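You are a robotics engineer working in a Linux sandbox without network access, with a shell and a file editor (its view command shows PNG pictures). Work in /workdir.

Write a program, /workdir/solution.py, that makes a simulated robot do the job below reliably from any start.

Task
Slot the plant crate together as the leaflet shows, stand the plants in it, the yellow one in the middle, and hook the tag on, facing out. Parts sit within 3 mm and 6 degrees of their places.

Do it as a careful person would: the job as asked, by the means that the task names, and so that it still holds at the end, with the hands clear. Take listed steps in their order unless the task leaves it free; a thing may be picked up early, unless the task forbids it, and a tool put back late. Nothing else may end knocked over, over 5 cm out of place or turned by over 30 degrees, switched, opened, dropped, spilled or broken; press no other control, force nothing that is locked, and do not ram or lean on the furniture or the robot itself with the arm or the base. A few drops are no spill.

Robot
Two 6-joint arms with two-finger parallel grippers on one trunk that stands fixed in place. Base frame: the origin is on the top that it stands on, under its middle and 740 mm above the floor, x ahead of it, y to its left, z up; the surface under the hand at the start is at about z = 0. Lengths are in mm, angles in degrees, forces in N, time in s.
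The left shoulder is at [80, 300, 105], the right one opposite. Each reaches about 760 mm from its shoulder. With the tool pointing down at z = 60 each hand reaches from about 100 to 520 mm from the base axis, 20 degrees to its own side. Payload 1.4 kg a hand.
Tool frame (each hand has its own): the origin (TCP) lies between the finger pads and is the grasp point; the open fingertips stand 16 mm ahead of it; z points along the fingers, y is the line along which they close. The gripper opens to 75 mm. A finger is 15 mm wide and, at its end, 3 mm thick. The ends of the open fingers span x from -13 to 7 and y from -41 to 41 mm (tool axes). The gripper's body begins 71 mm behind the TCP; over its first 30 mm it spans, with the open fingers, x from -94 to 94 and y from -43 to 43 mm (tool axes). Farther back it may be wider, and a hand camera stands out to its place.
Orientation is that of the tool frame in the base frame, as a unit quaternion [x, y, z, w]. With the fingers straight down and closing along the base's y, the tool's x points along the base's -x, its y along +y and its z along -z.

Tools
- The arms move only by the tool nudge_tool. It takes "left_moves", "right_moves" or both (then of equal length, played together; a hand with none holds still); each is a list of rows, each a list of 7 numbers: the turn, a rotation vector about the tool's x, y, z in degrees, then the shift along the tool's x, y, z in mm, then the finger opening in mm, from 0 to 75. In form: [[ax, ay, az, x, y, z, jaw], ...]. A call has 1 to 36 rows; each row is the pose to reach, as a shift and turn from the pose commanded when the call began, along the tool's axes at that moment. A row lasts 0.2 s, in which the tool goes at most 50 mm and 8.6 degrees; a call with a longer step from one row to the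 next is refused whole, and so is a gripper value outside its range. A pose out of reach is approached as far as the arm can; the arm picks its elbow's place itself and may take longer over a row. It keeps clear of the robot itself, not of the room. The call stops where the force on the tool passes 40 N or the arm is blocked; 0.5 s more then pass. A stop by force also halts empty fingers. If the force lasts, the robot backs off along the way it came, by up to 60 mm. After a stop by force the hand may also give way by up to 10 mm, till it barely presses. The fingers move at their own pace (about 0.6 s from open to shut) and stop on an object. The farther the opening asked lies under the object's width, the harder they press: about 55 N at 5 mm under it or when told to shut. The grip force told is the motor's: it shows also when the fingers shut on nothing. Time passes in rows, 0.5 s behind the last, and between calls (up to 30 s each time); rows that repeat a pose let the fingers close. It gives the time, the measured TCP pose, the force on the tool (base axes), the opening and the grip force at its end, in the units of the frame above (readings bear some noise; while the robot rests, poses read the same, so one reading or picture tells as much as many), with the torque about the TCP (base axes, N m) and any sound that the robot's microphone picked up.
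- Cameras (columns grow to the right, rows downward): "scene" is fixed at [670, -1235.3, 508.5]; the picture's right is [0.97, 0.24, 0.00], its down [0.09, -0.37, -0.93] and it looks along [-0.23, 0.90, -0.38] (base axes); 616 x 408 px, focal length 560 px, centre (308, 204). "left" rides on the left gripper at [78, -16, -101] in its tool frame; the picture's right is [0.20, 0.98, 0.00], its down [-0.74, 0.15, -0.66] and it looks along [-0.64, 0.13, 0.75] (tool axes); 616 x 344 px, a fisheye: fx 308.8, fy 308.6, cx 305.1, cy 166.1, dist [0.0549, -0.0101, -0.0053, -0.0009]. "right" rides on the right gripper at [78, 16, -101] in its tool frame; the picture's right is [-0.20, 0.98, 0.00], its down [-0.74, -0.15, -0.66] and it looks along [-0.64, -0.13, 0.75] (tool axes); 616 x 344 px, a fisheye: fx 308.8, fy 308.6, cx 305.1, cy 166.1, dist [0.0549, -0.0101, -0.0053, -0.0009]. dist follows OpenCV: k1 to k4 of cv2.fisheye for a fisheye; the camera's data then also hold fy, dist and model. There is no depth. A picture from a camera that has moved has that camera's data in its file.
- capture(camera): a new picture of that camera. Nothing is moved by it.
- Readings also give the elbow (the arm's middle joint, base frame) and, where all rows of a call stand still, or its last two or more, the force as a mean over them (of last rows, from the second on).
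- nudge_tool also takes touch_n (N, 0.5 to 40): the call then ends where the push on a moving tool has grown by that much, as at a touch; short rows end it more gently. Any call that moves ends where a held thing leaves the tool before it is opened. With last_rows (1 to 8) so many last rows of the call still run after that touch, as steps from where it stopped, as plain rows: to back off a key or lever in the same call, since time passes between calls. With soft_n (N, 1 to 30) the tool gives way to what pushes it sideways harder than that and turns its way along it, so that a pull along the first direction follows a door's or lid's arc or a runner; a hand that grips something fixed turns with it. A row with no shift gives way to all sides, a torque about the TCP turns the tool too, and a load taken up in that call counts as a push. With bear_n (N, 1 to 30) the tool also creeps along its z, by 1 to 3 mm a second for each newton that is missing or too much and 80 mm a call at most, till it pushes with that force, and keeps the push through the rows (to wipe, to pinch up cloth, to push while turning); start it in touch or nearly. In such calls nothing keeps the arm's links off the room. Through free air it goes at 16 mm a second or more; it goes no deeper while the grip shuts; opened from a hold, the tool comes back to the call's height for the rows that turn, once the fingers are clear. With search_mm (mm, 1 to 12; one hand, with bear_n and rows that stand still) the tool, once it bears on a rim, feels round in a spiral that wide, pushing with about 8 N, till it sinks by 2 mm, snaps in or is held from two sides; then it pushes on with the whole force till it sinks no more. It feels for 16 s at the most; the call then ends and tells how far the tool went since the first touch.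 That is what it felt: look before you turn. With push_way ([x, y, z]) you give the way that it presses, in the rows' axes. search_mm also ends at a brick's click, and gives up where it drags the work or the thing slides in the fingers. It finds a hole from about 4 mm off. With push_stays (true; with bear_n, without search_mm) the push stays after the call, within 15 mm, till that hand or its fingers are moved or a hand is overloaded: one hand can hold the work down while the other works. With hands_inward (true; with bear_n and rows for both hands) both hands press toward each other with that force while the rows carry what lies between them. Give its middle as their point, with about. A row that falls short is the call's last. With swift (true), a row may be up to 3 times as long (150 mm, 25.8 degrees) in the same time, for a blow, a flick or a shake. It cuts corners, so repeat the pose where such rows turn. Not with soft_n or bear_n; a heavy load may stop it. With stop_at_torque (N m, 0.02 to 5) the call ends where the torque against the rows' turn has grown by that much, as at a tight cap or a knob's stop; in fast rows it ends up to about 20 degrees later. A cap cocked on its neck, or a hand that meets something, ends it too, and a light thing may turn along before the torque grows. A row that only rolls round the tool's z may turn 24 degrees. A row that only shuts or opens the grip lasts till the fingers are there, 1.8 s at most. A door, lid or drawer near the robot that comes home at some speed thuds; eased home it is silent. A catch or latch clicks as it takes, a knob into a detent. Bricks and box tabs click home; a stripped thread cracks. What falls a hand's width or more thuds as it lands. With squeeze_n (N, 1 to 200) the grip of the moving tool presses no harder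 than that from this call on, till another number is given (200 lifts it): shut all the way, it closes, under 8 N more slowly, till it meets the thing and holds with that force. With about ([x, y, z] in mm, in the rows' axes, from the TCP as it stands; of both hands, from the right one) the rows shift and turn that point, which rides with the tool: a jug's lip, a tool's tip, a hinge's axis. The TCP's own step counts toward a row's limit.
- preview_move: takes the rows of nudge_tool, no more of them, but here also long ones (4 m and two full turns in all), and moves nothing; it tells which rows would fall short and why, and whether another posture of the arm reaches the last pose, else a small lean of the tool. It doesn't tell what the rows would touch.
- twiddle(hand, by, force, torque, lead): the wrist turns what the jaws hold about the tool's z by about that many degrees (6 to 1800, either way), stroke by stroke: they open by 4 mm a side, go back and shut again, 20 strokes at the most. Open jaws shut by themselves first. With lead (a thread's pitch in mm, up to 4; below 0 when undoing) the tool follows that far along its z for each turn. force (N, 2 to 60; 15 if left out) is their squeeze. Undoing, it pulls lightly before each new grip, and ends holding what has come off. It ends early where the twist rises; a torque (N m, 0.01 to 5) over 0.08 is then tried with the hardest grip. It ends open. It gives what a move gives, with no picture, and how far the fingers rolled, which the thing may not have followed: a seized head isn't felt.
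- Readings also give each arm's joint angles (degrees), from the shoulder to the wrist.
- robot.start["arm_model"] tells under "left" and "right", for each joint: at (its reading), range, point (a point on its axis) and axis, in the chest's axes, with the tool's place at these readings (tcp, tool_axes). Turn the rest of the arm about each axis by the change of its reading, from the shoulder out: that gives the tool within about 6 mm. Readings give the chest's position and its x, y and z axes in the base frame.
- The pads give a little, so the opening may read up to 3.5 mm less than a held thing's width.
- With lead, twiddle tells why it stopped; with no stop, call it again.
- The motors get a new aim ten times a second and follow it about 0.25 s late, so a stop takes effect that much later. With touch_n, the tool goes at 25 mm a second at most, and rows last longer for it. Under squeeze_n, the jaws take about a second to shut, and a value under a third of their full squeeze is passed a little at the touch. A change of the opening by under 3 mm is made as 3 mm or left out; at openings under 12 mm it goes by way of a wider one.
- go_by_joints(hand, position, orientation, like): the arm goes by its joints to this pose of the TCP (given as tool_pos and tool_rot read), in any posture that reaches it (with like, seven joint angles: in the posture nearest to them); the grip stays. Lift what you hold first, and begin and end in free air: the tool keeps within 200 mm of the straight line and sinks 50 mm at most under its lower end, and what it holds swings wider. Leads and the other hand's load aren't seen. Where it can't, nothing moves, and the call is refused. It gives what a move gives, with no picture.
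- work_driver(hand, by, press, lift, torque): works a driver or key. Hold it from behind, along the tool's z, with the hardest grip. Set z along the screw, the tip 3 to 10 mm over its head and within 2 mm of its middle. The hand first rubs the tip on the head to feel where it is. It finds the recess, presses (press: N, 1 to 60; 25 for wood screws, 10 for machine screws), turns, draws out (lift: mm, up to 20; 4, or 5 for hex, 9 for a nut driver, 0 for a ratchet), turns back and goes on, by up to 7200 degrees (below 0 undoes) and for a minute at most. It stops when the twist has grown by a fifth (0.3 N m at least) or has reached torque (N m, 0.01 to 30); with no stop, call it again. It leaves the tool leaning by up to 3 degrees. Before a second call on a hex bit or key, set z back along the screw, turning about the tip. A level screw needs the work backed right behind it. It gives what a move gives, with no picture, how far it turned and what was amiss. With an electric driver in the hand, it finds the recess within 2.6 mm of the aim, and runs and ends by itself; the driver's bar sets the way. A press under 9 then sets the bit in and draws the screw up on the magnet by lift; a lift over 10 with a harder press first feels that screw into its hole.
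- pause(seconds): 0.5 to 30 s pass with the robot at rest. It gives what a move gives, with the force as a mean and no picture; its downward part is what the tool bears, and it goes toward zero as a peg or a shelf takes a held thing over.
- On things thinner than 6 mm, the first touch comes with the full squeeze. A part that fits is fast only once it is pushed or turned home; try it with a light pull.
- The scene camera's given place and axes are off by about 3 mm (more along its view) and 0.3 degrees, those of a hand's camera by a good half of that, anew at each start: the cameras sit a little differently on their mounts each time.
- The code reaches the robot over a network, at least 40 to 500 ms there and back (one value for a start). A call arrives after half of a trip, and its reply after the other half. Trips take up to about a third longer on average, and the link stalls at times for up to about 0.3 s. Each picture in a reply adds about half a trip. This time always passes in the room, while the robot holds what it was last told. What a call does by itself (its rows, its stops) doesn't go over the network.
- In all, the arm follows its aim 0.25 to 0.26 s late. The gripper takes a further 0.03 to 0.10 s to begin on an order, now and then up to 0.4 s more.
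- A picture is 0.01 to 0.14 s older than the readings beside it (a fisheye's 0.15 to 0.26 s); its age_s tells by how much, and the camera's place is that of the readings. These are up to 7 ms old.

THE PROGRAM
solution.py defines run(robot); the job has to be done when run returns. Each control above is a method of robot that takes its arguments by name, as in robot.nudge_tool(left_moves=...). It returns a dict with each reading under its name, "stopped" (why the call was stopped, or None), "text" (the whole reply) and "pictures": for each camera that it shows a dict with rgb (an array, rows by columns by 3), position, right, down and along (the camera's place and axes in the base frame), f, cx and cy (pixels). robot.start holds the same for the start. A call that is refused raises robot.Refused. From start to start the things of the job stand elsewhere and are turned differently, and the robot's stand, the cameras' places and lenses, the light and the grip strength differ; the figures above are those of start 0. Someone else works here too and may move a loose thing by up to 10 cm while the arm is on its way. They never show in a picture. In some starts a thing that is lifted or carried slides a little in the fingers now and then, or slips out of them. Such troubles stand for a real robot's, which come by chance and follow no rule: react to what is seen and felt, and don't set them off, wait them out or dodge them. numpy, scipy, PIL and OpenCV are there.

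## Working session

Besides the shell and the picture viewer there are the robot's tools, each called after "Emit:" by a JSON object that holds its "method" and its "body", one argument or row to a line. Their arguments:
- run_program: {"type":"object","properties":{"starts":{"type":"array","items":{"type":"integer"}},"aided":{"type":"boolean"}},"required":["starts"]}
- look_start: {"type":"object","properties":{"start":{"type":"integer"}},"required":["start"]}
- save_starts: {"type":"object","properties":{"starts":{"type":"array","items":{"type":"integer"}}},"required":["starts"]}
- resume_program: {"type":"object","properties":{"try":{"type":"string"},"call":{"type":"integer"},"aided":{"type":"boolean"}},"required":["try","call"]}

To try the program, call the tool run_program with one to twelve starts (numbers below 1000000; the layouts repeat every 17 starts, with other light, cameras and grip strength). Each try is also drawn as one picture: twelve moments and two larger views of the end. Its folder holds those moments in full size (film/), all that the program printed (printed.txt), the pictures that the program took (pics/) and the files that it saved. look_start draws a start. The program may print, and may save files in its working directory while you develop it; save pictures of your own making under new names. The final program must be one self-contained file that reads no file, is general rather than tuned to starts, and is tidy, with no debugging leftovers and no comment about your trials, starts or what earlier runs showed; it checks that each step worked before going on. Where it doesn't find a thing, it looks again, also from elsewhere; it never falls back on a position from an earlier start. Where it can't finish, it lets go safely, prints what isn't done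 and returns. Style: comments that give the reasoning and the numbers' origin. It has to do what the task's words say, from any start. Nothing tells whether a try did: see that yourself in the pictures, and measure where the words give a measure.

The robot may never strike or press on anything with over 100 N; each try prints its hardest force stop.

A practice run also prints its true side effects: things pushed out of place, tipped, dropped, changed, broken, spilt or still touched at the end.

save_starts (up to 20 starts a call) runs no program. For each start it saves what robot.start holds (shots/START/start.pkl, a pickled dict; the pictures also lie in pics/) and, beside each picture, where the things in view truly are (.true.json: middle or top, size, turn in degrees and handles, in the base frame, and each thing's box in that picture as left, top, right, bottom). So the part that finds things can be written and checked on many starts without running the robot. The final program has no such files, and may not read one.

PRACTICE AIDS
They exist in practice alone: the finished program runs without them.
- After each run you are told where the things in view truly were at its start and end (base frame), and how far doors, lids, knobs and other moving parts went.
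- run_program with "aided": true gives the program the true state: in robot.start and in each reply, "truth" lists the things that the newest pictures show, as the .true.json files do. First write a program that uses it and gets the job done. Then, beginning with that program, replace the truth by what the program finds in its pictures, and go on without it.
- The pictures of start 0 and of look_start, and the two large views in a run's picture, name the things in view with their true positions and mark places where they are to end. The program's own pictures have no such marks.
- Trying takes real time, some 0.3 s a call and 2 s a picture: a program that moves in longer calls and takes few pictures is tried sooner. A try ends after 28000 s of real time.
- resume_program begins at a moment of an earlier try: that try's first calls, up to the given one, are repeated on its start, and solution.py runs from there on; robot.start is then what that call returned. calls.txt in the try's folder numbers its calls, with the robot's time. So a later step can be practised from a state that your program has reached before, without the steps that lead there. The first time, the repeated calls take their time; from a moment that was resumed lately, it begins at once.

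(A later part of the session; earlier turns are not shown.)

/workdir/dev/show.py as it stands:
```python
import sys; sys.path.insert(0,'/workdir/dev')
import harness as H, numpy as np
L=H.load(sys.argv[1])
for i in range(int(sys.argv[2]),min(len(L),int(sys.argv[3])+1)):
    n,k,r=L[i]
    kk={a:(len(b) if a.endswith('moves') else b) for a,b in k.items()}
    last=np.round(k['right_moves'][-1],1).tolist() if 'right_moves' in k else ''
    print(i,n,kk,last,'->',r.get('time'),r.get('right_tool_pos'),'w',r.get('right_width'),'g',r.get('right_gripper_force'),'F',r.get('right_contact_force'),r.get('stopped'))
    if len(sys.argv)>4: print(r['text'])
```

```bash
cd /workdir; tail -40 runs/039_start53/detail.txt | cut -c1-170 | head -28; echo; tail -32 runs/039_start54/detail.txt | cut -c1-170; echo; grep -n -A70 "TAKE plant other\|TAKE plant pink" runs/039_start49/detail.txt | grep -v " lag \|blooms" | cut -c1-170 | sed -n 30,100p
```

```text
[352]   held n94 0.72 d0 [-2.  -0.   0.2  0.  -0.1 -0. ] mount [ 1.  -1.2 -2.7] w 50.7 
[352]   see crate floor n329 0.76 d1 [ 377.  -332.9  -28.8] off [-0.2 -0.3 -0.1 -0.6  1.  -0.8] 
[352] INSERT plant [0. 0.] turn 90
[354]   held n85 0.82 d1 [-2.1 -0.2  0.5  0.2 -0.1 -0.1] mount [ 1.  -1.2 -2.7] w 50.7 
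[354]   see crate floor n188 0.88 d0 [ 376.9 -332.9  -28.9] off [-0.2 -0.1 -0.1 -0.4  0.8 -0.8] 
[354]  ERR [0.36, 1.25, -0.18, 82.6] F [-0.7, 1.6, -1.7]
[356]   held n97 0.88 d1 [-1.8 -0.3  0.4  0.3  0.3 -0.1] mount [ 1.  -1.2 -2.7] w 50.7 
[356]   see crate floor n204 0.93 d1 [ 377.1 -332.4  -28.9] off [-0.2 -0.1 -0.2 -0.4  0.8 -0.8] 
[356]  ERR [-1.84, -3.73, -0.13, 72.22] F [-0.5, 0.6, 0.0]
[356]   lag [ 1.  0.  1.  3. -4. -2.]
[358]   held n1 0.00 d0 [-1.8 -0.3  0.3  0.3  0.3 -0.1] mount [ 1.  -1.2 -2.7] w 50.7 FAIL
[358]   see crate floor n235 0.97 d1 [ 377.  -332.7  -28.9] off [-0.2  0.1 -0.2 -0.5  0.7 -0.9] 
[358]  ERR [1.73, -0.19, 0.21, 15.2] F [0.6, -1.2, -0.1]
[358]   lag [-0.  0.  2.  2. -3. -1.]
[360]   held n0 0.00 d0 [-1.8 -0.3  0.4  0.3  0.3 -0.1] mount [ 1.  -1.2 -2.7] w 50.7 FAIL
[360]   see crate floor n271 0.97 d0 [ 376.9 -332.8  -28.8] off [-0.2  0.1 -0.2 -0.5  0.7 -0.9] 
[360]  ERR [1.88, 0.6, 0.18, 5.5] F [-3.3, 3.6, -1.1]
[362]   held n0 0.00 d0 [-1.8 -0.3  0.4  0.3  0.3 -0.1] mount [ 1.  -1.2 -2.7] w 50.7 FAIL
[362]   see crate floor n297 0.98 d0 [ 376.9 -333.1  -28.8] off [-0.2  0.1 -0.2 -0.5  0.7 -0.9] 
[362]  ERR [2.05, 0.57, 0.1, -0.07] F [0.4, -1.4, 1.3]
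[362] HOME
[366]   see crate floor n370 0.95 d3 [ 377.4 -333.1  -28.8] off [-0.2  0.3 -0.2 -0.3  0.5 -1.6] 
[366]     blooms yellow 0.56 True
[366]   refit plant n0 0.00 d0 [ 0.  0.  8.  0.  0. 90.] 
[366] SAY Trying again: no way up to cruising height
[367] SAY Trying again: no way up to cruising height
[368] SAY Trying again: no way up to cruising height
[369] SAY Trying again: no way up to cruising height

[330]   held n0 0.00 d0 [-0.7 -0.2  2.8  0.2  1.1 -0.1] mount [ 1.1  0.2 -3. ] w 51.0 FAIL
[330]   see crate floor n171 0.96 d0 [ 461.  -297.4  -34.6] off [-0.2 -0.1 -0.1 -2.3  1.3  0.8] 
[330]  ERR [-0.55, 0.55, 0.29, 4.47] F [0.4, 0.4, 0.5]
[332]   held n0 0.00 d0 [-0.7 -0.2  2.8  0.2  1.1 -0.1] mount [ 1.1  0.2 -3. ] w 51.0 FAIL
[332]   see crate floor n171 0.96 d0 [ 460.9 -297.4  -34.7] off [-0.2 -0.1 -0.2 -2.3  1.3  0.8] 
[332]  ERR [1.19, -0.65, 0.33, 0.9] F [-4.0, 1.5, 0.7]
[332] HOME
[336]   see crate floor n202 0.95 d1 [ 460.5 -297.5  -34.7] off [-0.2 -0.1 -0.1 -2.3  1.1  0.7] 
[336]     blooms pink 0.84 True
[336]   refit plant n11 0.00 d0 [66.1  0.1  8.   0.1  0.1 60. ] 
[339]     blooms yellow 0.88 True
[339]   see yellow plant n118 0.93 d0 [ 710.1 -542.9    0. ] off [-0.2 -0.1 -0.  -2.2  1.1  0.4] 
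[339]   see plant board n173 0.96 d0 [ 656.8 -510.6  -41.2] off [-0.2 -0.1  0.1 -2.3  1.2  0.6] 
[339] TAKE plant yellow plant [0. 0.] heading -15 tilt 59 t 627.6 cpu 124
[342]     blooms yellow 0.00 False
[342]     blooms yellow 0.00 False
[342]   see yellow plant n113 0.35 d12 [ 710.4 -542.9    0. ] off [-0.2 -0.1  0.1 -2.3  1.2  0.6] FAIL False
[342] SAY Trying again: the yellow plant is not where it was
[344] FIND yellow plant
[347]     blooms yellow 0.00 False
[347]     blooms yellow 0.00 False
[347]   see yellow plant n130 0.17 d19 [ 710.4 -542.9    0. ] off [-0.2 -0.1  0.1 -2.3  1.2  0.6] FAIL False
[351] locate yellow plant False [ 710.4 -542.9    0. ] 8.0 off [-0.2 -0.1  0.1 -2.3  1.2  0.6]
[351] locate_lying False [ 710.4 -542.9    0. ] 8.0 [0. 0. 0. 0. 0. 0.]
[358] locate yellow plant False [ 710.4 -542.9    0. ] 8.0 off [-0.2 -0.1  0.1 -2.3  1.2  0.6]
[358] locate_lying False [ 710.4 -542.9    0. ] 8.0 [0. 0. 0. 0. 0. 0.]
[369] locate yellow plant False [ 710.4 -542.9    0. ] 8.0 off [-0.2 -0.1  0.1 -2.3  1.2  0.6]
[369] locate_lying False [ 710.4 -542.9    0. ] 8.0 [0. 0. 0. 0. 0. 0.]
[388] locate yellow plant False [ 710.4 -542.9    0. ] 8.0 off [-0.2 -0.1  0.1 -2.3  1.2  0.6]
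[388] locate_lying False [ 710.4 -542.9    0. ] 8.0 [0. 0. 0. 0. 0. 0.]
[388] SAY Stopped: the yellow plant cannot be found.  Not done: plant, tag.
[389] end t 802.1 cpu 244

311:[312] TAKE plant other pink plant [0. 0.] heading -15 tilt 53 t 543.8 cpu 141
313-[315]   see other pink plant n118 0.94 d0 [ 739.7 -414.5   -0. ] off [0.3 0.3 0.3 1.6 0.9 0.9] 
315-[318]   see other pink plant n112 0.95 d4 [ 740.5 -414.8    0. ] off [0.4 0.3 0.3 2.3 0.8 1. ] 
316-[325]   held n95 0.79 d3 [-3.  -0.1  0.7  0.2 -0.9 -0.2] mount [ 0.3 -0.7 -0.8] w 50.5 
317-[325]  miss [-0.4  1.3  1.1 -0.2 -0.6  0.1] w 50.5
318-[328]   held n83 0.76 d1 [-3.2  0.   1.3  0.1 -0.9 -0.2] mount [ 0.3 -0.7 -0.8] w 50.5 
319-[328]   see crate floor n440 0.82 d1 [ 409.6 -332.9  -46.7] off [ 0.4 -0.1  0.3  1.8  1.1  0.8] 
320-[328] STAGE
321-[330]   held n82 0.69 d2 [-3.4  0.3  1.8 -0.3 -0.5  0.1] mount [ 0.3 -0.7 -0.8] w 50.5 
322-[330]   see plant board n58 0.64 d1 [ 672.9 -477.   -53.3] off [ 0.4 -0.1  0.3  1.8  1.1  0.8] FAIL None
324-[337]   see pink plant n101 0.93 d0 [ 368.1 -439.9    0.1] off [ 0.4 -0.   0.4  1.6  0.7  0.8] 
325-[337]   see plant board n133 0.93 d0 [ 672.7 -477.5  -53.2] off [0.3 0.1 0.3 1.5 0.7 0.9] 
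326-[337]   see yellow plant n0 0.00 d0 [ 718. -520.   -0.] off [0.3 0.1 0.3 1.5 0.7 0.9] FAIL None
327:[337] TAKE plant pink plant [0. 0.] heading -10 tilt 20 t 594.4 cpu 153
329-[340]   see pink plant n113 0.94 d0 [ 368.7 -439.9    0. ] off [0.4 0.2 0.3 1.6 0.6 0.9] 
331-[343]   see pink plant n122 0.95 d1 [ 368.8 -439.6    0. ] off [0.3 0.4 0.2 1.6 0.6 0.9] 
332-[348]   held n106 0.87 d2 [-0.8 -0.2  0.8  0.2 -0.1 -0. ] mount [ 0.3 -0.7 -0.9] w 51.1 
333-[348]  miss [-0.4 -0.6  0.4 -0.1 -0.1  0. ] w 51.1
334-[349] SAY Trying again: a part has slipped
335-[350] SAY Trying again: the pink plant is not where it was
336-[350] FIND pink plant
339-[352]   see pink plant n96 0.07 d0 [ 358.8 -435.5    0. ] off [0.3 0.4 0.2 1.6 0.6 0.9] FAIL False
340-[356] locate pink plant False [ 358.8 -435.5    0. ] 0.0 off [0.3 0.4 0.2 1.6 0.6 0.9]
341-[356] locate_lying True [ 315.3 -470.2    0. ] 25.8736943792521 [   0.     0.     0.   109.4   28.2 -108.6]
344-[358]   see pink plant n116 0.86 d0 [ 315.3 -470.2    0. ] off [0.3 0.4 0.2 1.6 0.6 0.9] FAIL False
345-[358] SAY Trying again: the pink plant is not where it was
346-[358] FIND pink plant
349-[360]   see pink plant n116 0.84 d0 [ 315.3 -470.2    0. ] off [0.3 0.4 0.2 1.6 0.6 0.9] FAIL False
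350-[364] locate pink plant False [ 315.3 -470.2    0. ] 25.8736943792521 off [0.3 0.4 0.2 1.6 0.6 0.9]
351-[364] locate_lying True [ 315.8 -472.6    0. ] 26.30394934450996 [   0.     0.     0.   109.2   29.8 -110.6]
354-[366]   see pink plant n116 0.84 d0 [ 315.8 -472.6    0. ] off [0.3 0.4 0.2 1.6 0.6 0.9] FAIL False
355-[366] SAY Trying again: the pink plant is not where it was
356-[366] FIND pink plant
359-[368]   see pink plant n116 0.88 d0 [ 315.8 -472.6    0. ] off [0.3 0.4 0.2 1.6 0.6 0.9] FAIL False
360-[374] locate pink plant False [ 315.8 -472.6    0. ] 26.30394934450996 off [0.3 0.4 0.2 1.6 0.6 0.9]
361-[374] locate_lying True [ 315.5 -472.6    0. ] 26.31076931728188 [   0.     0.     0.   109.    30.3 -110.9]
364-[376]   see pink plant n116 0.87 d0 [ 315.5 -472.6    0. ] off [0.3 0.4 0.2 1.6 0.6 0.9] FAIL False
365-[376] SAY Trying again: the pink plant is not where it was
366-[376] FIND pink plant
369-[378]   see pink plant n116 0.88 d0 [ 315.5 -472.6    0. ] off [0.3 0.4 0.2 1.6 0.6 0.9] FAIL False
370-[382] locate pink plant False [ 315.5 -472.6    0. ] 26.31076931728188 off [0.3 0.4 0.2 1.6 0.6 0.9]
371-[382] locate_lying True [ 316.2 -473.     0. ] 26.510688852809437 [   0.     0.     0.   109.    29.5 -110.6]
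374-[384]   see pink plant n116 0.83 d0 [ 316.2 -473.     0. ] off [0.3 0.4 0.2 1.6 0.6 0.9] FAIL False
375-[384] SAY Trying again: the pink plant is not where it was
376-[384] FIND pink plant
379-[386]   see pink plant n116 0.83 d0 [ 316.2 -473.     0. ] off [0.3 0.4 0.2 1.6 0.6 0.9] FAIL False
380-[390] locate pink plant False [ 316.2 -473.     0. ] 26.510688852809437 off [0.3 0.4 0.2 1.6 0.6 0.9]
381-[390] locate_lying True [ 315.6 -472.7    0. ] 26.438413253835023 [   0.     0.     0.   109.    30.5 -111.2]
384-[392]   see pink plant n116 0.85 d0 [ 315.6 -472.7    0. ] off [0.3 0.4 0.2 1.6 0.6 0.9] FAIL False
385-[392] SAY Trying again: the pink plant is not where it was
386-[392] FIND pink plant
389-[394]   see pink plant n116 0.84 d0 [ 315.6 -472.7    0. ] off [0.3 0.4 0.2 1.6 0.6 0.9] FAIL False
390-[398] locate pink plant False [ 315.6 -472.7    0. ] 26.438413253835023 off [0.3 0.4 0.2 1.6 0.6 0.9]
391-[398] locate_lying True [ 315.7 -472.2    0. ] 26.441837066353116 [   0.     0.     0.   108.9   29.9 -110.8]
394-[400]   see pink plant n116 0.86 d0 [ 315.7 -472.2    0. ] off [0.3 0.4 0.2 1.6 0.6 0.9] FAIL False
395-[400] SAY Trying again: the pink plant is not where it was
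396-[400] FIND pink plant
```

```bash
cd /workdir && python dev/ov.py 039_start54 a.png 1 2 339 342 347 351 && python dev/ov.py 039_start49 b.png 1 2 348 352 356 358 366 440; python dev/show.py 039_start54 339 344 | cut -c1-200; tail -30 runs/039_start49/detail.txt | grep -v blooms | cut -c1-150; grep -n "blooms" runs/039_start49/detail.txt | tail -5
```

```text
339 capture {'camera': 'right'}  -> None None w None g None F None None
340 nudge_tool {'right_moves': 5} [-3.8, -24.1, -4.0, -73.8, -8.6, 61.2, 75.0] -> 631.0 [641.4, -516.6, 131.4] w 74.8 g 0.1 F [2.2, 0.1, 1.9] None
341 nudge_tool {'right_moves': 3} [0.0, -0.0, -0.0, 31.5, -0.3, 20.6, 75.0] -> 632.4 [640.8, -517.2, 93.5] w 74.8 g 0.1 F [-0.4, -0.1, 1.3] None
342 capture {'camera': 'right'}  -> None None w None g None F None None
343 nudge_tool {'right_moves': 2} [0.0, -0.4, 0.2, -4.9, 0.6, -2.8, 75.0] -> 635.0 [640.7, -516.9, 93.5] w 74.8 g 0.1 F [0.2, 2.0, -1.1] None
344 nudge_tool {'right_moves': 7} [-0.0, -0.0, 0.0, 1.7, 1.1, -44.9, 75.0] -> 637.1 [605.3, -506.5, 115.1] w 74.8 g 0.1 F [3.0, -1.3, 0.6] None
[418]   see pink plant n116 0.84 d0 [ 315.5 -472.8    0. ] off [0.3 0.4 0.2 1.6 0.6 0.9] FAIL False
[422] locate pink plant False [ 315.5 -472.8    0. ] 26.445459955429982 off [0.3 0.4 0.2 1.6 0.6 0.9]
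[422] locate_lying True [ 315.5 -472.8    0. ] 26.154485228354986 [   0.     0.     0.   108.7   29.  -110.7]
[424]   see pink plant n116 0.83 d0 [ 315.5 -472.8    0. ] off [0.3 0.4 0.2 1.6 0.6 0.9] FAIL False
[424] SAY Trying again: the pink plant is not where it was
[424] FIND pink plant
[426]   see pink plant n116 0.87 d0 [ 315.5 -472.8    0. ] off [0.3 0.4 0.2 1.6 0.6 0.9] FAIL False
[430] locate pink plant False [ 315.5 -472.8    0. ] 26.154485228354986 off [0.3 0.4 0.2 1.6 0.6 0.9]
[430] locate_lying True [ 316.1 -472.5    0. ] 26.229011615606908 [   0.     0.     0.   108.9   29.8 -111. ]
[432]   see pink plant n116 0.84 d0 [ 316.1 -472.5    0. ] off [0.3 0.4 0.2 1.6 0.6 0.9] FAIL False
[432] SAY Trying again: the pink plant is not where it was
[432] FIND pink plant
[434]   see pink plant n116 0.84 d0 [ 316.1 -472.5    0. ] off [0.3 0.4 0.2 1.6 0.6 0.9] FAIL False
[438] locate pink plant False [ 316.1 -472.5    0. ] 26.229011615606908 off [0.3 0.4 0.2 1.6 0.6 0.9]
[438] locate_lying True [ 315.8 -472.8    0. ] 26.18694739236821 [   0.     0.     0.   109.2   30.  -110.7]
[440]   see pink plant n116 0.86 d0 [ 315.8 -472.8    0. ] off [0.3 0.4 0.2 1.6 0.6 0.9] FAIL False
[440] SAY Trying again: the pink plant is not where it was
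[440] SAY Stopped: too many attempts at one part.  Not done: plant, plant, tag.
[441] end t 793.5 cpu 259
433:[432]     blooms pink 0.00 False
437:[434]     blooms pink 0.00 False
438:[434]     blooms pink 0.00 False
442:[440]     blooms pink 0.00 False
443:[440]     blooms pink 0.00 False
```

View /workdir/v/a.png

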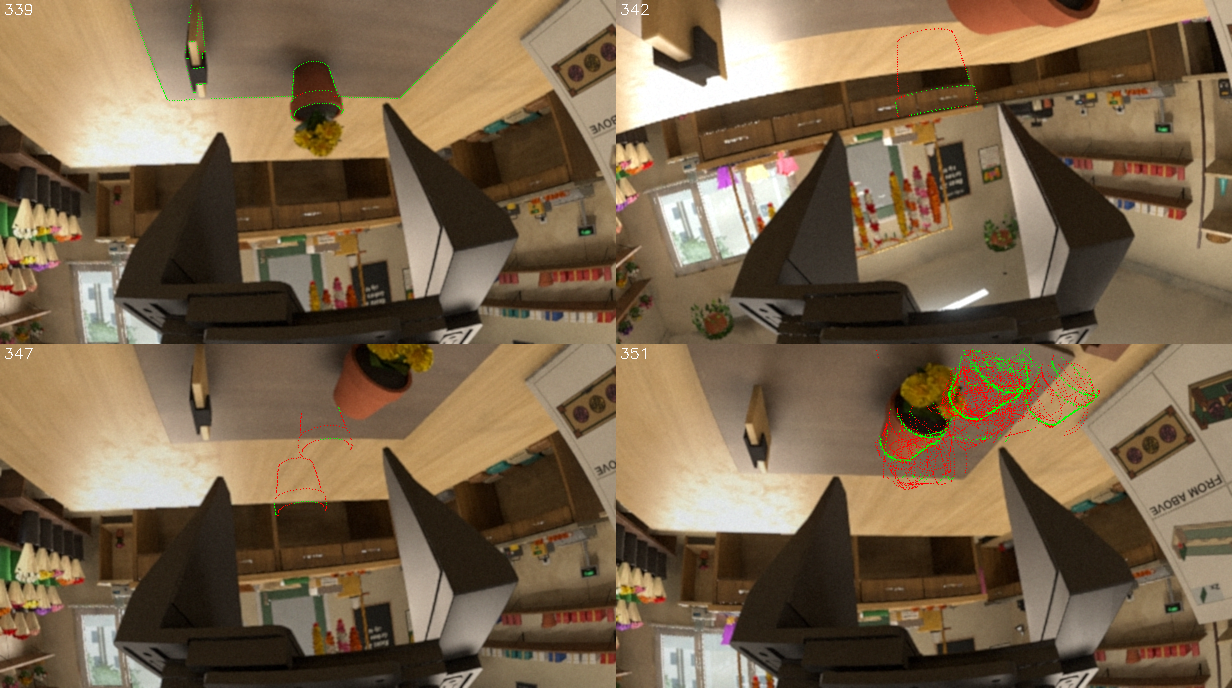

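View /workdir/v/b.png

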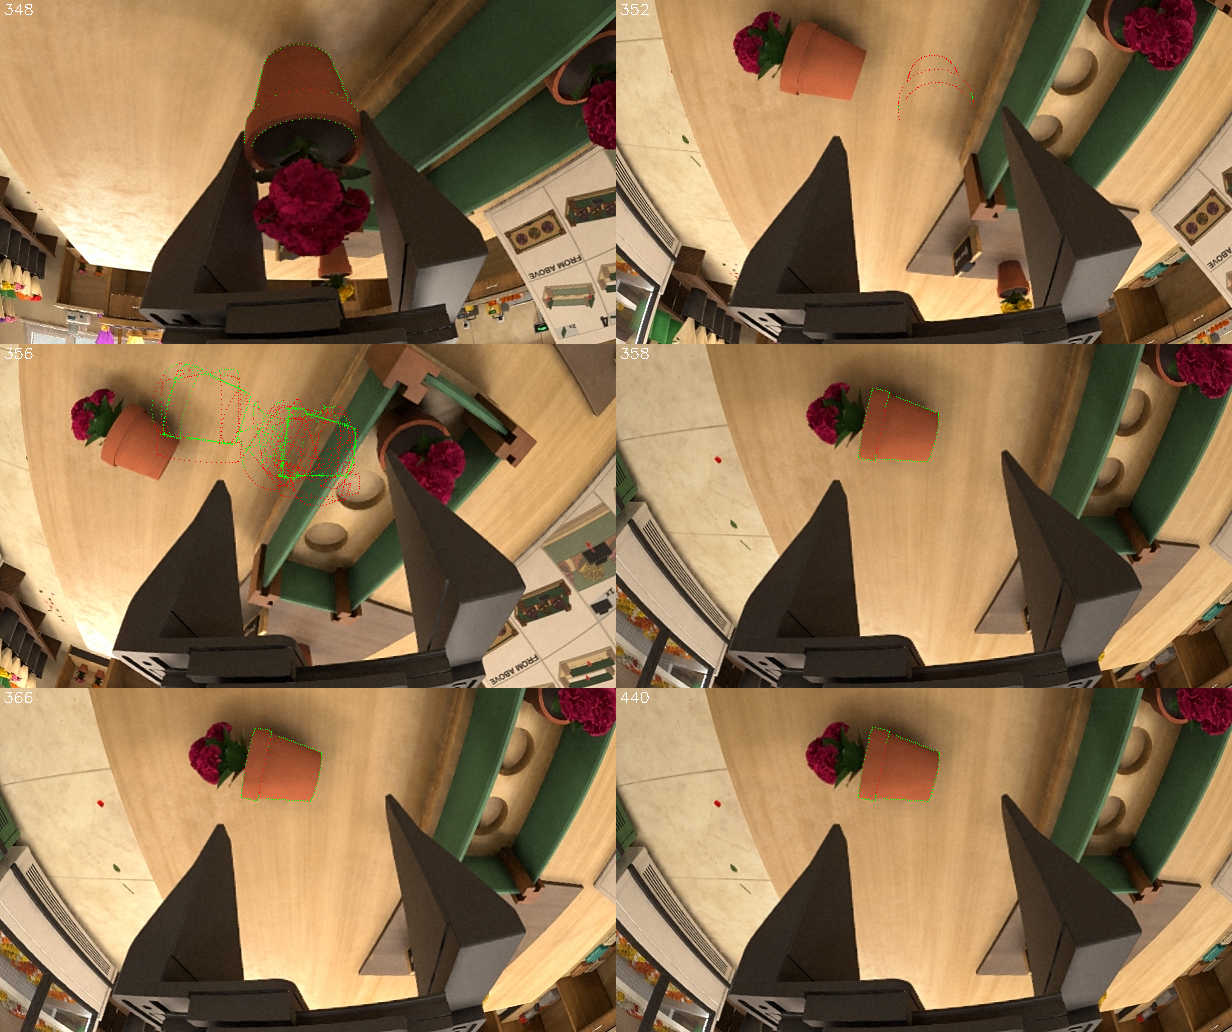

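```bash
cd /workdir; ls; wc -l src/*.py; cat src/a_shapes.py
```

```text
dev
pics
runs
shots
solution.py
src
start0
v
   385 src/a_shapes.py
   263 src/b_vision.py
   364 src/c_arm.py
   196 src/d_search.py
   821 src/e_job.py
  2029 total
"""Slot the plant crate together, stand the plants in it and hook the tag on.

The right arm does all of it; the left one stays where it is, clear of the leaflet.
The joint readings are degrees off while the joinery has 0.75 mm of play, so every
fit is made by the hand camera: outlines of the kit's parts are matched to the
picture, and a Kalman filter keeps the arm's errors, the places of the things and
the seat of the held part in the fingers.  Lengths are in mm, angles in degrees.
"""
import collections
import contextlib
import copy
import functools
import itertools
from dataclasses import dataclass, replace

import cv2
import numpy as np
from scipy.linalg import block_diag
from scipy.optimize import least_squares
from scipy.spatial import ConvexHull, cKDTree
from scipy.spatial.transform import Rotation


class Retry(Exception):
    """The step at hand has to be planned anew."""


class Moved(Retry):
    """A thing is not where the map has it."""

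    def __init__(self, thing):
        super().__init__('the %s is not where it was' % thing.name)
        self.thing = thing


class GiveUp(Exception):
    """The job cannot be finished."""


# ---------------------------------------------------------------- poses (4 x 4)

inv = np.linalg.inv
norm = np.linalg.norm
UP = np.array([0., 0., 1.])


def pose(rotation=np.eye(3), position=(0, 0, 0)):
    position = np.asarray(position, float)
    T = np.zeros(np.broadcast_shapes(rotation.shape[:-2], position.shape[:-1]) + (4, 4))
    T[..., :3, :3], T[..., :3, 3], T[..., 3, 3] = rotation, position, 1
    return T


def turn(vector):
    vector = np.asarray(vector, float)
    matrices = Rotation.from_rotvec(vector.reshape(-1, 3), degrees=True).as_matrix()
    return matrices.reshape(vector.shape + (3,))


def turn_of(T):
    vectors = Rotation.from_matrix(T[..., :3, :3].reshape(-1, 3, 3)).as_rotvec(degrees=True)
    return vectors.reshape(T.shape[:-2] + (3,))


def twist(v):
    """Pose from a shift and a rotation vector."""
    return pose(turn(v[..., 3:]), v[..., :3])


def untwist(T):
    return np.concatenate([T[..., :3, 3], turn_of(T)], -1)


def flat(x=0., y=0., yaw=0., z=0.):
    return pose(turn([0, 0, yaw]), (x, y, z))


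def yaw_of(T):
    return np.degrees(np.arctan2(T[1, 0], T[0, 0]))


def shifted(T, shift):
    return pose(position=shift) @ T


def backed(T, distance):
    """The tool pose drawn back along its fingers."""
    return T @ flat(z=-distance)


def aim(position, heading, tilt):
    """Tool pose that closes level, its fingers tilted from straight down toward the heading."""
    return pose(turn([0, 0, heading]) @ turn([0, -tilt, 0]) @ np.diag([-1., 1, -1]), position)


def apply(T, points):
    return np.asarray(points) @ np.swapaxes(T[..., :3, :3], -1, -2) + T[..., None, :3, 3]


def unit(v):
    return v / (norm(v, axis=-1, keepdims=True) + 1e-12)


# ---------------------------------------------------------------- the kit
# All sizes were measured on the kit with the hand camera.

class Shape:
    """Edge samples to match in pictures, boxes that hide edges, and solids to keep clear of."""

    def __init__(self, is_round=False):
        self.points, self.tangents, self.bevels = np.zeros((3, 0, 3))
        self.line, self.weight = np.zeros(0, int), np.zeros(0)
        self.boxes, self.solids, self.is_round = [], [], is_round

    def add(self, points, tangents, weight=1., bevel=(0, 0, 0)):
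        """The bevel leads from the axis of a rounded edge out to where a sharp one would be."""
        self.points = np.vstack([self.points, points])
        self.tangents = np.vstack([self.tangents, tangents])
        self.bevels = np.vstack([self.bevels, np.tile(bevel, (len(points), 1))])
        self.line = np.r_[self.line, np.full(len(points), self.line.max(initial=0) + 1)]
        self.weight = np.r_[self.weight, np.full(len(points), weight)]

    def edge(self, a, b, weight=1., count=None, bevel=(0, 0, 0)):
        a, b = np.array(a, float), np.array(b, float)
        length = norm(b - a)
        count = count or max(3, round(length / (1.5 if length < 30 else 3)))
        end = min(1 / length, .2)  # corners are blurred in the picture
        along = end + (1 - 2 * end) * (np.arange(count) + .5) / count
        self.add(a + along[:, None] * (b - a), np.tile(unit(b - a), (count, 1)), weight, bevel)

    def loop(self, corners, z, weight=1., count=None):
        for a, b in zip(corners, np.roll(corners, -1, 0)):
            self.edge((*a, z), (*b, z), weight, count)

    def prism(self, corners, low, high, weight=1., count=None):
        self.loop(corners, low, weight, count)
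        self.loop(corners, high, weight, count)
        for corner in corners:
            self.edge((*corner, low), (*corner, high), weight)

    def arc(self, x, z, radius, first=0, last=354, count=60):
        a = np.radians(np.linspace(first, last, count))
        self.add(np.c_[x + radius * np.cos(a), radius * np.sin(a), np.full(count, z)],
                 np.c_[-np.sin(a), np.cos(a), np.zeros(count)])

    def box(self, x0, x1, y0, y1, z0, z1):
        self.boxes.append([[x0, y0, z0], [x1, y1, z1]])

    def solid(self, x, y, length, width, low, high, radius=0.):
        self.solids.append([x, y, (low + high) / 2, length / 2, width / 2, (high - low) / 2, radius])

    def block(self, x, y, length, width, low, high, weight=1.):
        self.prism(rectangle(x, y, length, width), low, high, weight)
        self.box(x - length / 2, x + length / 2, y - width / 2, y + width / 2, low, high)
        self.solid(x, y, length, width, low, high)

    def skin(self):
        """Points (x, y, z, radius) that stand for the shape while it is carried."""
        x, y, z, dx, dy, dz, radius = self.solids[0]
        if self.is_round:
            plan = [(radius * np.cos(a), radius * np.sin(a)) for a in np.arange(8) * np.pi / 4]
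        else:
            plan = itertools.product(np.linspace(-dx, dx, 2 + int(dx / 15)), (-dy, dy))
        return np.array([(x + a, y + b, z + c, 0) for a, b in plan for c in (-dz, 0, dz)])


def rectangle(x, y, length, width):
    return np.array([(-1, -1), (1, -1), (1, 1), (-1, 1)]) * (length / 2, width / 2) + (x, y)


FLOOR_TOP, BOARD_TOP = 20., 8.
MORTISES = [(112, 45, 180), (112, -45, 90), (-112, 45, -90), (-112, -45, 0)]  # x, y, post's yaw
POT_HOLES, POT_HOLE_BOTTOM = (-66, 66, 0), 8.
POST_HEIGHT, TENON, SLAT_HEIGHT = 58., 11., 50.
GROOVE_OFFSET = -2.5  # of a groove's middle from the post's, toward the outside of the crate
TAG_ON_STAND = flat(0, -100, 0, 48)


def floor_shape():
    s = Shape()
    s.block(0, 0, 252, 118, 0, FLOOR_TOP, .3)  # rounded and pale like the table: counts less
    for x, y, _ in MORTISES:
        s.loop(rectangle(x, y, 14.5, 14.5), FLOOR_TOP, count=8)
    for x in POT_HOLES:
        s.arc(x, FLOOR_TOP, 22)
    return s


def post_shape():
    """Origin in the middle of the shoulder; the grooves, 7.5 wide and 6 deep, open to +x and +y."""
    s = Shape()
    h, e, a, b = 11.9, 5.9, GROOVE_OFFSET - 3.75, GROOVE_OFFSET + 3.75
    s.prism(np.array([(-h, -h), (h, -h), (h, a), (e, a), (e, b), (h, b),
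                      (h, h), (b, h), (b, e), (a, e), (a, h), (-h, h)]), 0, POST_HEIGHT, count=6)
    for plan in (-h, h, -h, a), (-h, a, -h, h), (-h, e, -h, e), (b, h, b, h):
        s.box(*plan, 0, POST_HEIGHT)
    s.loop(rectangle(0, 0, 13, 13), -TENON, count=8)
    for corner in rectangle(0, 0, 13, 13):
        s.edge((*corner, -TENON), (*corner, 0))
    s.box(-6.5, 6.5, -6.5, 6.5, -TENON, 1)
    s.solid(0, 0, 24, 24, -TENON, POST_HEIGHT)
    return s


def slat_shape(length):
    """Origin in the middle of the lower edge; the long edges are rounded, the ends cut square."""
    s = Shape()
    x, r = length / 2, 1.3
    for side in -1, 1:
        for z, out in (0, -r), (SLAT_HEIGHT, r):
            s.edge((-x, 3 * side, z), (x, 3 * side, z), bevel=(0, r * side, out))
            s.edge((x * side, -2.5, z), (x * side, 2.5, z), count=6)
        for y in -3, 3:
            s.edge((x * side, y, r), (x * side, y, SLAT_HEIGHT - r))
    s.box(-x, x, -3, 3, 0, SLAT_HEIGHT)
    s.solid(0, 0, length, 6, 0, SLAT_HEIGHT)
    return s


@functools.cache
def pot_shape(far=200., high=150.):
    """Origin under the pot; the outline is the one seen from (-far, 0, high)."""
    s = Shape(is_round=True)
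    # The flanks lie where the sight lines touch the cone and the band that tops it.
    cone, band = np.degrees(np.arccos(np.clip([-(19 + .145 * high) / far, -26.4 / far], -.95, .95)))
    for side in 1, -1:
        s.edge(turn([0, 0, side * cone]) @ (19, 0, 0), turn([0, 0, side * cone]) @ (23.9, 0, 34), count=20)
        s.edge(turn([0, 0, side * band]) @ (26.4, 0, 38), turn([0, 0, side * band]) @ (26.4, 0, 50), count=6)
    s.arc(0, 0, 19, *((cone + 8, 352 - cone, 20) if high > -10 else (0, 351, 40)))
    s.arc(0, 38, 26.4, band + 5, 355 - band, 24)
    if high < 60:
        s.arc(0, 50, 26.4, band + 5, 355 - band, 24)
    else:  # from above the rim shows against the soil, and at its sides
        s.arc(0, 50, 23.3, 95, 265, 30)
        s.arc(0, 50, 26.4, 70, band, 6)
        s.arc(0, 50, 26.4, 360 - band, 290, 6)
        share = (38 - s.points[:, 2:]) / (high - s.points[:, 2:])
        under_band = norm((s.points + share * ((-far, 0, high) - s.points))[:, :2], axis=1) < 26.9
        s.weight[under_band & (s.points[:, 2] < 37)] = 0
    for top in 10, 24:
        s.box(0, 12, -16 - .145 * top, 16 + .145 * top, top - 9, 50)
    s.box(0, 12, -24, 24, 36, 49)
    s.box(-15, 15, -22, 22, 55, 90)  # the flowers
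    s.solid(0, 0, 0, 0, 0, 91, 26.5)
    return s


def tag_shape():
    """Origin under the middle of the hook's bridge; the writing faces -y."""
    s = Shape()
    s.loop(np.array([(-25, -7), (25, -7), (25, -4), (12, -4),
                     (12, 7), (-12, 7), (-12, -4), (-25, -4)]), 3, count=8)
    for y, width, low in (-5.5, 50, -31), (5.5, 24, -12):  # the plate and the hook's leg
        s.loop(rectangle(0, y, width, 3), low, count=8)
        for corner in rectangle(0, y, width, 3):
            s.edge((*corner, low), (*corner, 3))
        s.box(-width / 2, width / 2, y - 1.5, y + 1.5, low, 3)
    s.box(-12, 12, -7, 7, 0, 3)
    s.solid(0, 0, 50, 14, -31, 3)
    return s


POST_SOCKETS = [flat(x, -110, yaw, 20) for x, yaw in ((-78, 0), (-26, 90), (26, 90), (78, 0))]
LONG_HOLDERS = [flat(0, y, 0, BOARD_TOP) for y in (60, 120)]
END_HOLDERS = [flat(x, -20, 0, BOARD_TOP) for x in (-58, 58)]


def rack_shape():
    """The board that holds the timber."""
    s = Shape()
    s.block(0, 0, 240, 300, 0, BOARD_TOP, .4)
    s.block(0, -110, 210, 40, BOARD_TOP, 20, .5)
    for holders, length in (LONG_HOLDERS, 140), (END_HOLDERS, 50):
        for holder, side in itertools.product(holders, (-7.6, 7.6)):
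            s.block(holder[0, 3], holder[1, 3] + side, length, 8.2, BOARD_TOP, 19.5, .3)
    return s


def tray_shape():
    """The board that holds the plants, with the tag's stand."""
    s = Shape()
    s.block(0, 0, 240, 300, 0, BOARD_TOP, .4)
    s.block(*TAG_ON_STAND[:2, 3], 80, 6, BOARD_TOP, TAG_ON_STAND[2, 3])
    return s


@dataclass(eq=False)
class Grip:
    """One way of holding a part."""
    width: float    # between the fingers
    opening: float  # of the fingers on the way in
    release: float  # of the fingers when letting go
    squeeze: float  # N
    run_in: float   # the fingers are clear of the part this far back along the tool
    turns: list     # that leave the part looking the same
    choices: list   # (tool pose on the part, cost)
    lean: float = 0.   # the fingers may tip the part about its lower edge by this much as they shut
    brush: float = 0.  # so much of the fingertips may touch things

    def __post_init__(self):
        self.grasps, self.costs = (np.array(column) for column in zip(*self.choices))


@dataclass(eq=False)
class Kind:
    """How one kind of part is taken and fitted."""
    name: str
    shape: Shape
    grip: Grip
    lift: float   # the part is free of its holder this far up
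    rims: tuple   # the part meets a rim of its seat this far above home
    foot: float   # height on the part of the face that meets the rim
    play: tuple   # at the rim: along x, along y, and half the length that has to go in
    doubt: tuple  # how far the camera may misjudge x, y and yaw
    slack: tuple  # how far the part may stray in its seat: shift and turn


def choices(x, z, headings, tilts, best):
    """The camera sees most of the work at the best tilt, so others cost a little."""
    return [(aim((x, 0, z), h, t), abs(t - best) / 10) for h in headings for t in tilts]


def yaws(step):
    return [flat(yaw=yaw) for yaw in range(0, 360, step)]


POST = Kind('post', post_shape(),
            Grip(24, 44, 38, 200, 45, yaws(360), choices(0, 44, (0, 90, 180, 270), range(5, 50, 5), 15)),
            25, (TENON,), -TENON, (.75, .75, 0), (.6, .3, 0), (.6, .6, .1, .15, .15, 2))
# A holder lets a slat lean by 5 degrees.  A long one is taken so near its end that the camera sees that.
LONG = Kind('long slat', slat_shape(210),
            Grip(6, 30, 22, 200, 35, yaws(180), choices(-62, 42, (0,), range(0, 40, 5), 15), lean=3.5),
            22, (POST_HEIGHT,), 0, (1, .75, 105), (.8, .3, .2), (.7, .6, .1, .7, .05, .25))
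END = Kind('end slat', slat_shape(76),
           Grip(6, 30, 20, 200, 40, yaws(180), choices(0, 42, (0,), range(5, 55, 5), 15), lean=3.5),
           25, (POST_HEIGHT,), 0, (1, .75, 38), (.8, .3, .3), (.7, .6, .1, .7, .1, .6))
# A plant is taken by the band under its rim, and gently; the farthest ones need the fingertips.
POT = Kind('plant', pot_shape(),
           Grip(53, 75, 62, 10, 70, yaws(15),
                [(backed(aim((-3, 0, 55 - t / 9), 0, t), short), abs(t - 20) / 10 + short)
                 for short in (0, 6) for t in (*range(10, 50, 5), *range(50, 66, 3))]),
           25, (12,), 0, (2.5, 2.5, 0), (1, 1, 0), (1.5, 1.5, .3, .7, .7, .01))
# The tag is held by the fingertips, as one of them has to pass between the slat and the flowers.
TAG = Kind('tag', tag_shape(),
           Grip(14, 34, 20, 15, 35, yaws(360),
                [(backed(T, 8) @ flat(x=x), cost + x / 2) for x in (0, 5)
                 for T, cost in choices(0, 0, (0, 180), np.arange(20, 56, 2.5), 25)]),
           42, (31, 12), -12, (2, 1, 12), (.5, .5, .5), (1.5, .7, .2, 1.5, .3, 1.5))


class Piece:
    """A shape and its pose on the thing that bears it."""

    def __init__(self, shape, at=np.eye(4), kind=None):
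        self.shape, self.kind = shape, kind
        self.settle(at)

    def settle(self, at):
        self.at = self.rest = at

    @property
    def lies(self):
        return self.at[2, 2] < .7

    def likely(self):
        """Where it was seen last, but standing as gravity makes it."""
        stray = inv(self.rest) @ self.at
        return self.rest @ flat(*np.clip(stray[:2, 3], -3, 3), yaw_of(stray))


class Thing:
    """Pieces that stand level and move together; slot is their place in the filter's state."""

    def __init__(self, name, slot, pieces):
        self.name, self.slot, self.pieces = name, slot, pieces
        self.z, self.known = 0., False

    def of(self, kind):
        return [p for p in self.pieces if p.kind is kind]

    @property
    def ample(self):
        """So many edge samples tell the thing from a chance match."""
        return 40 if self.pieces[0].kind else 100
```

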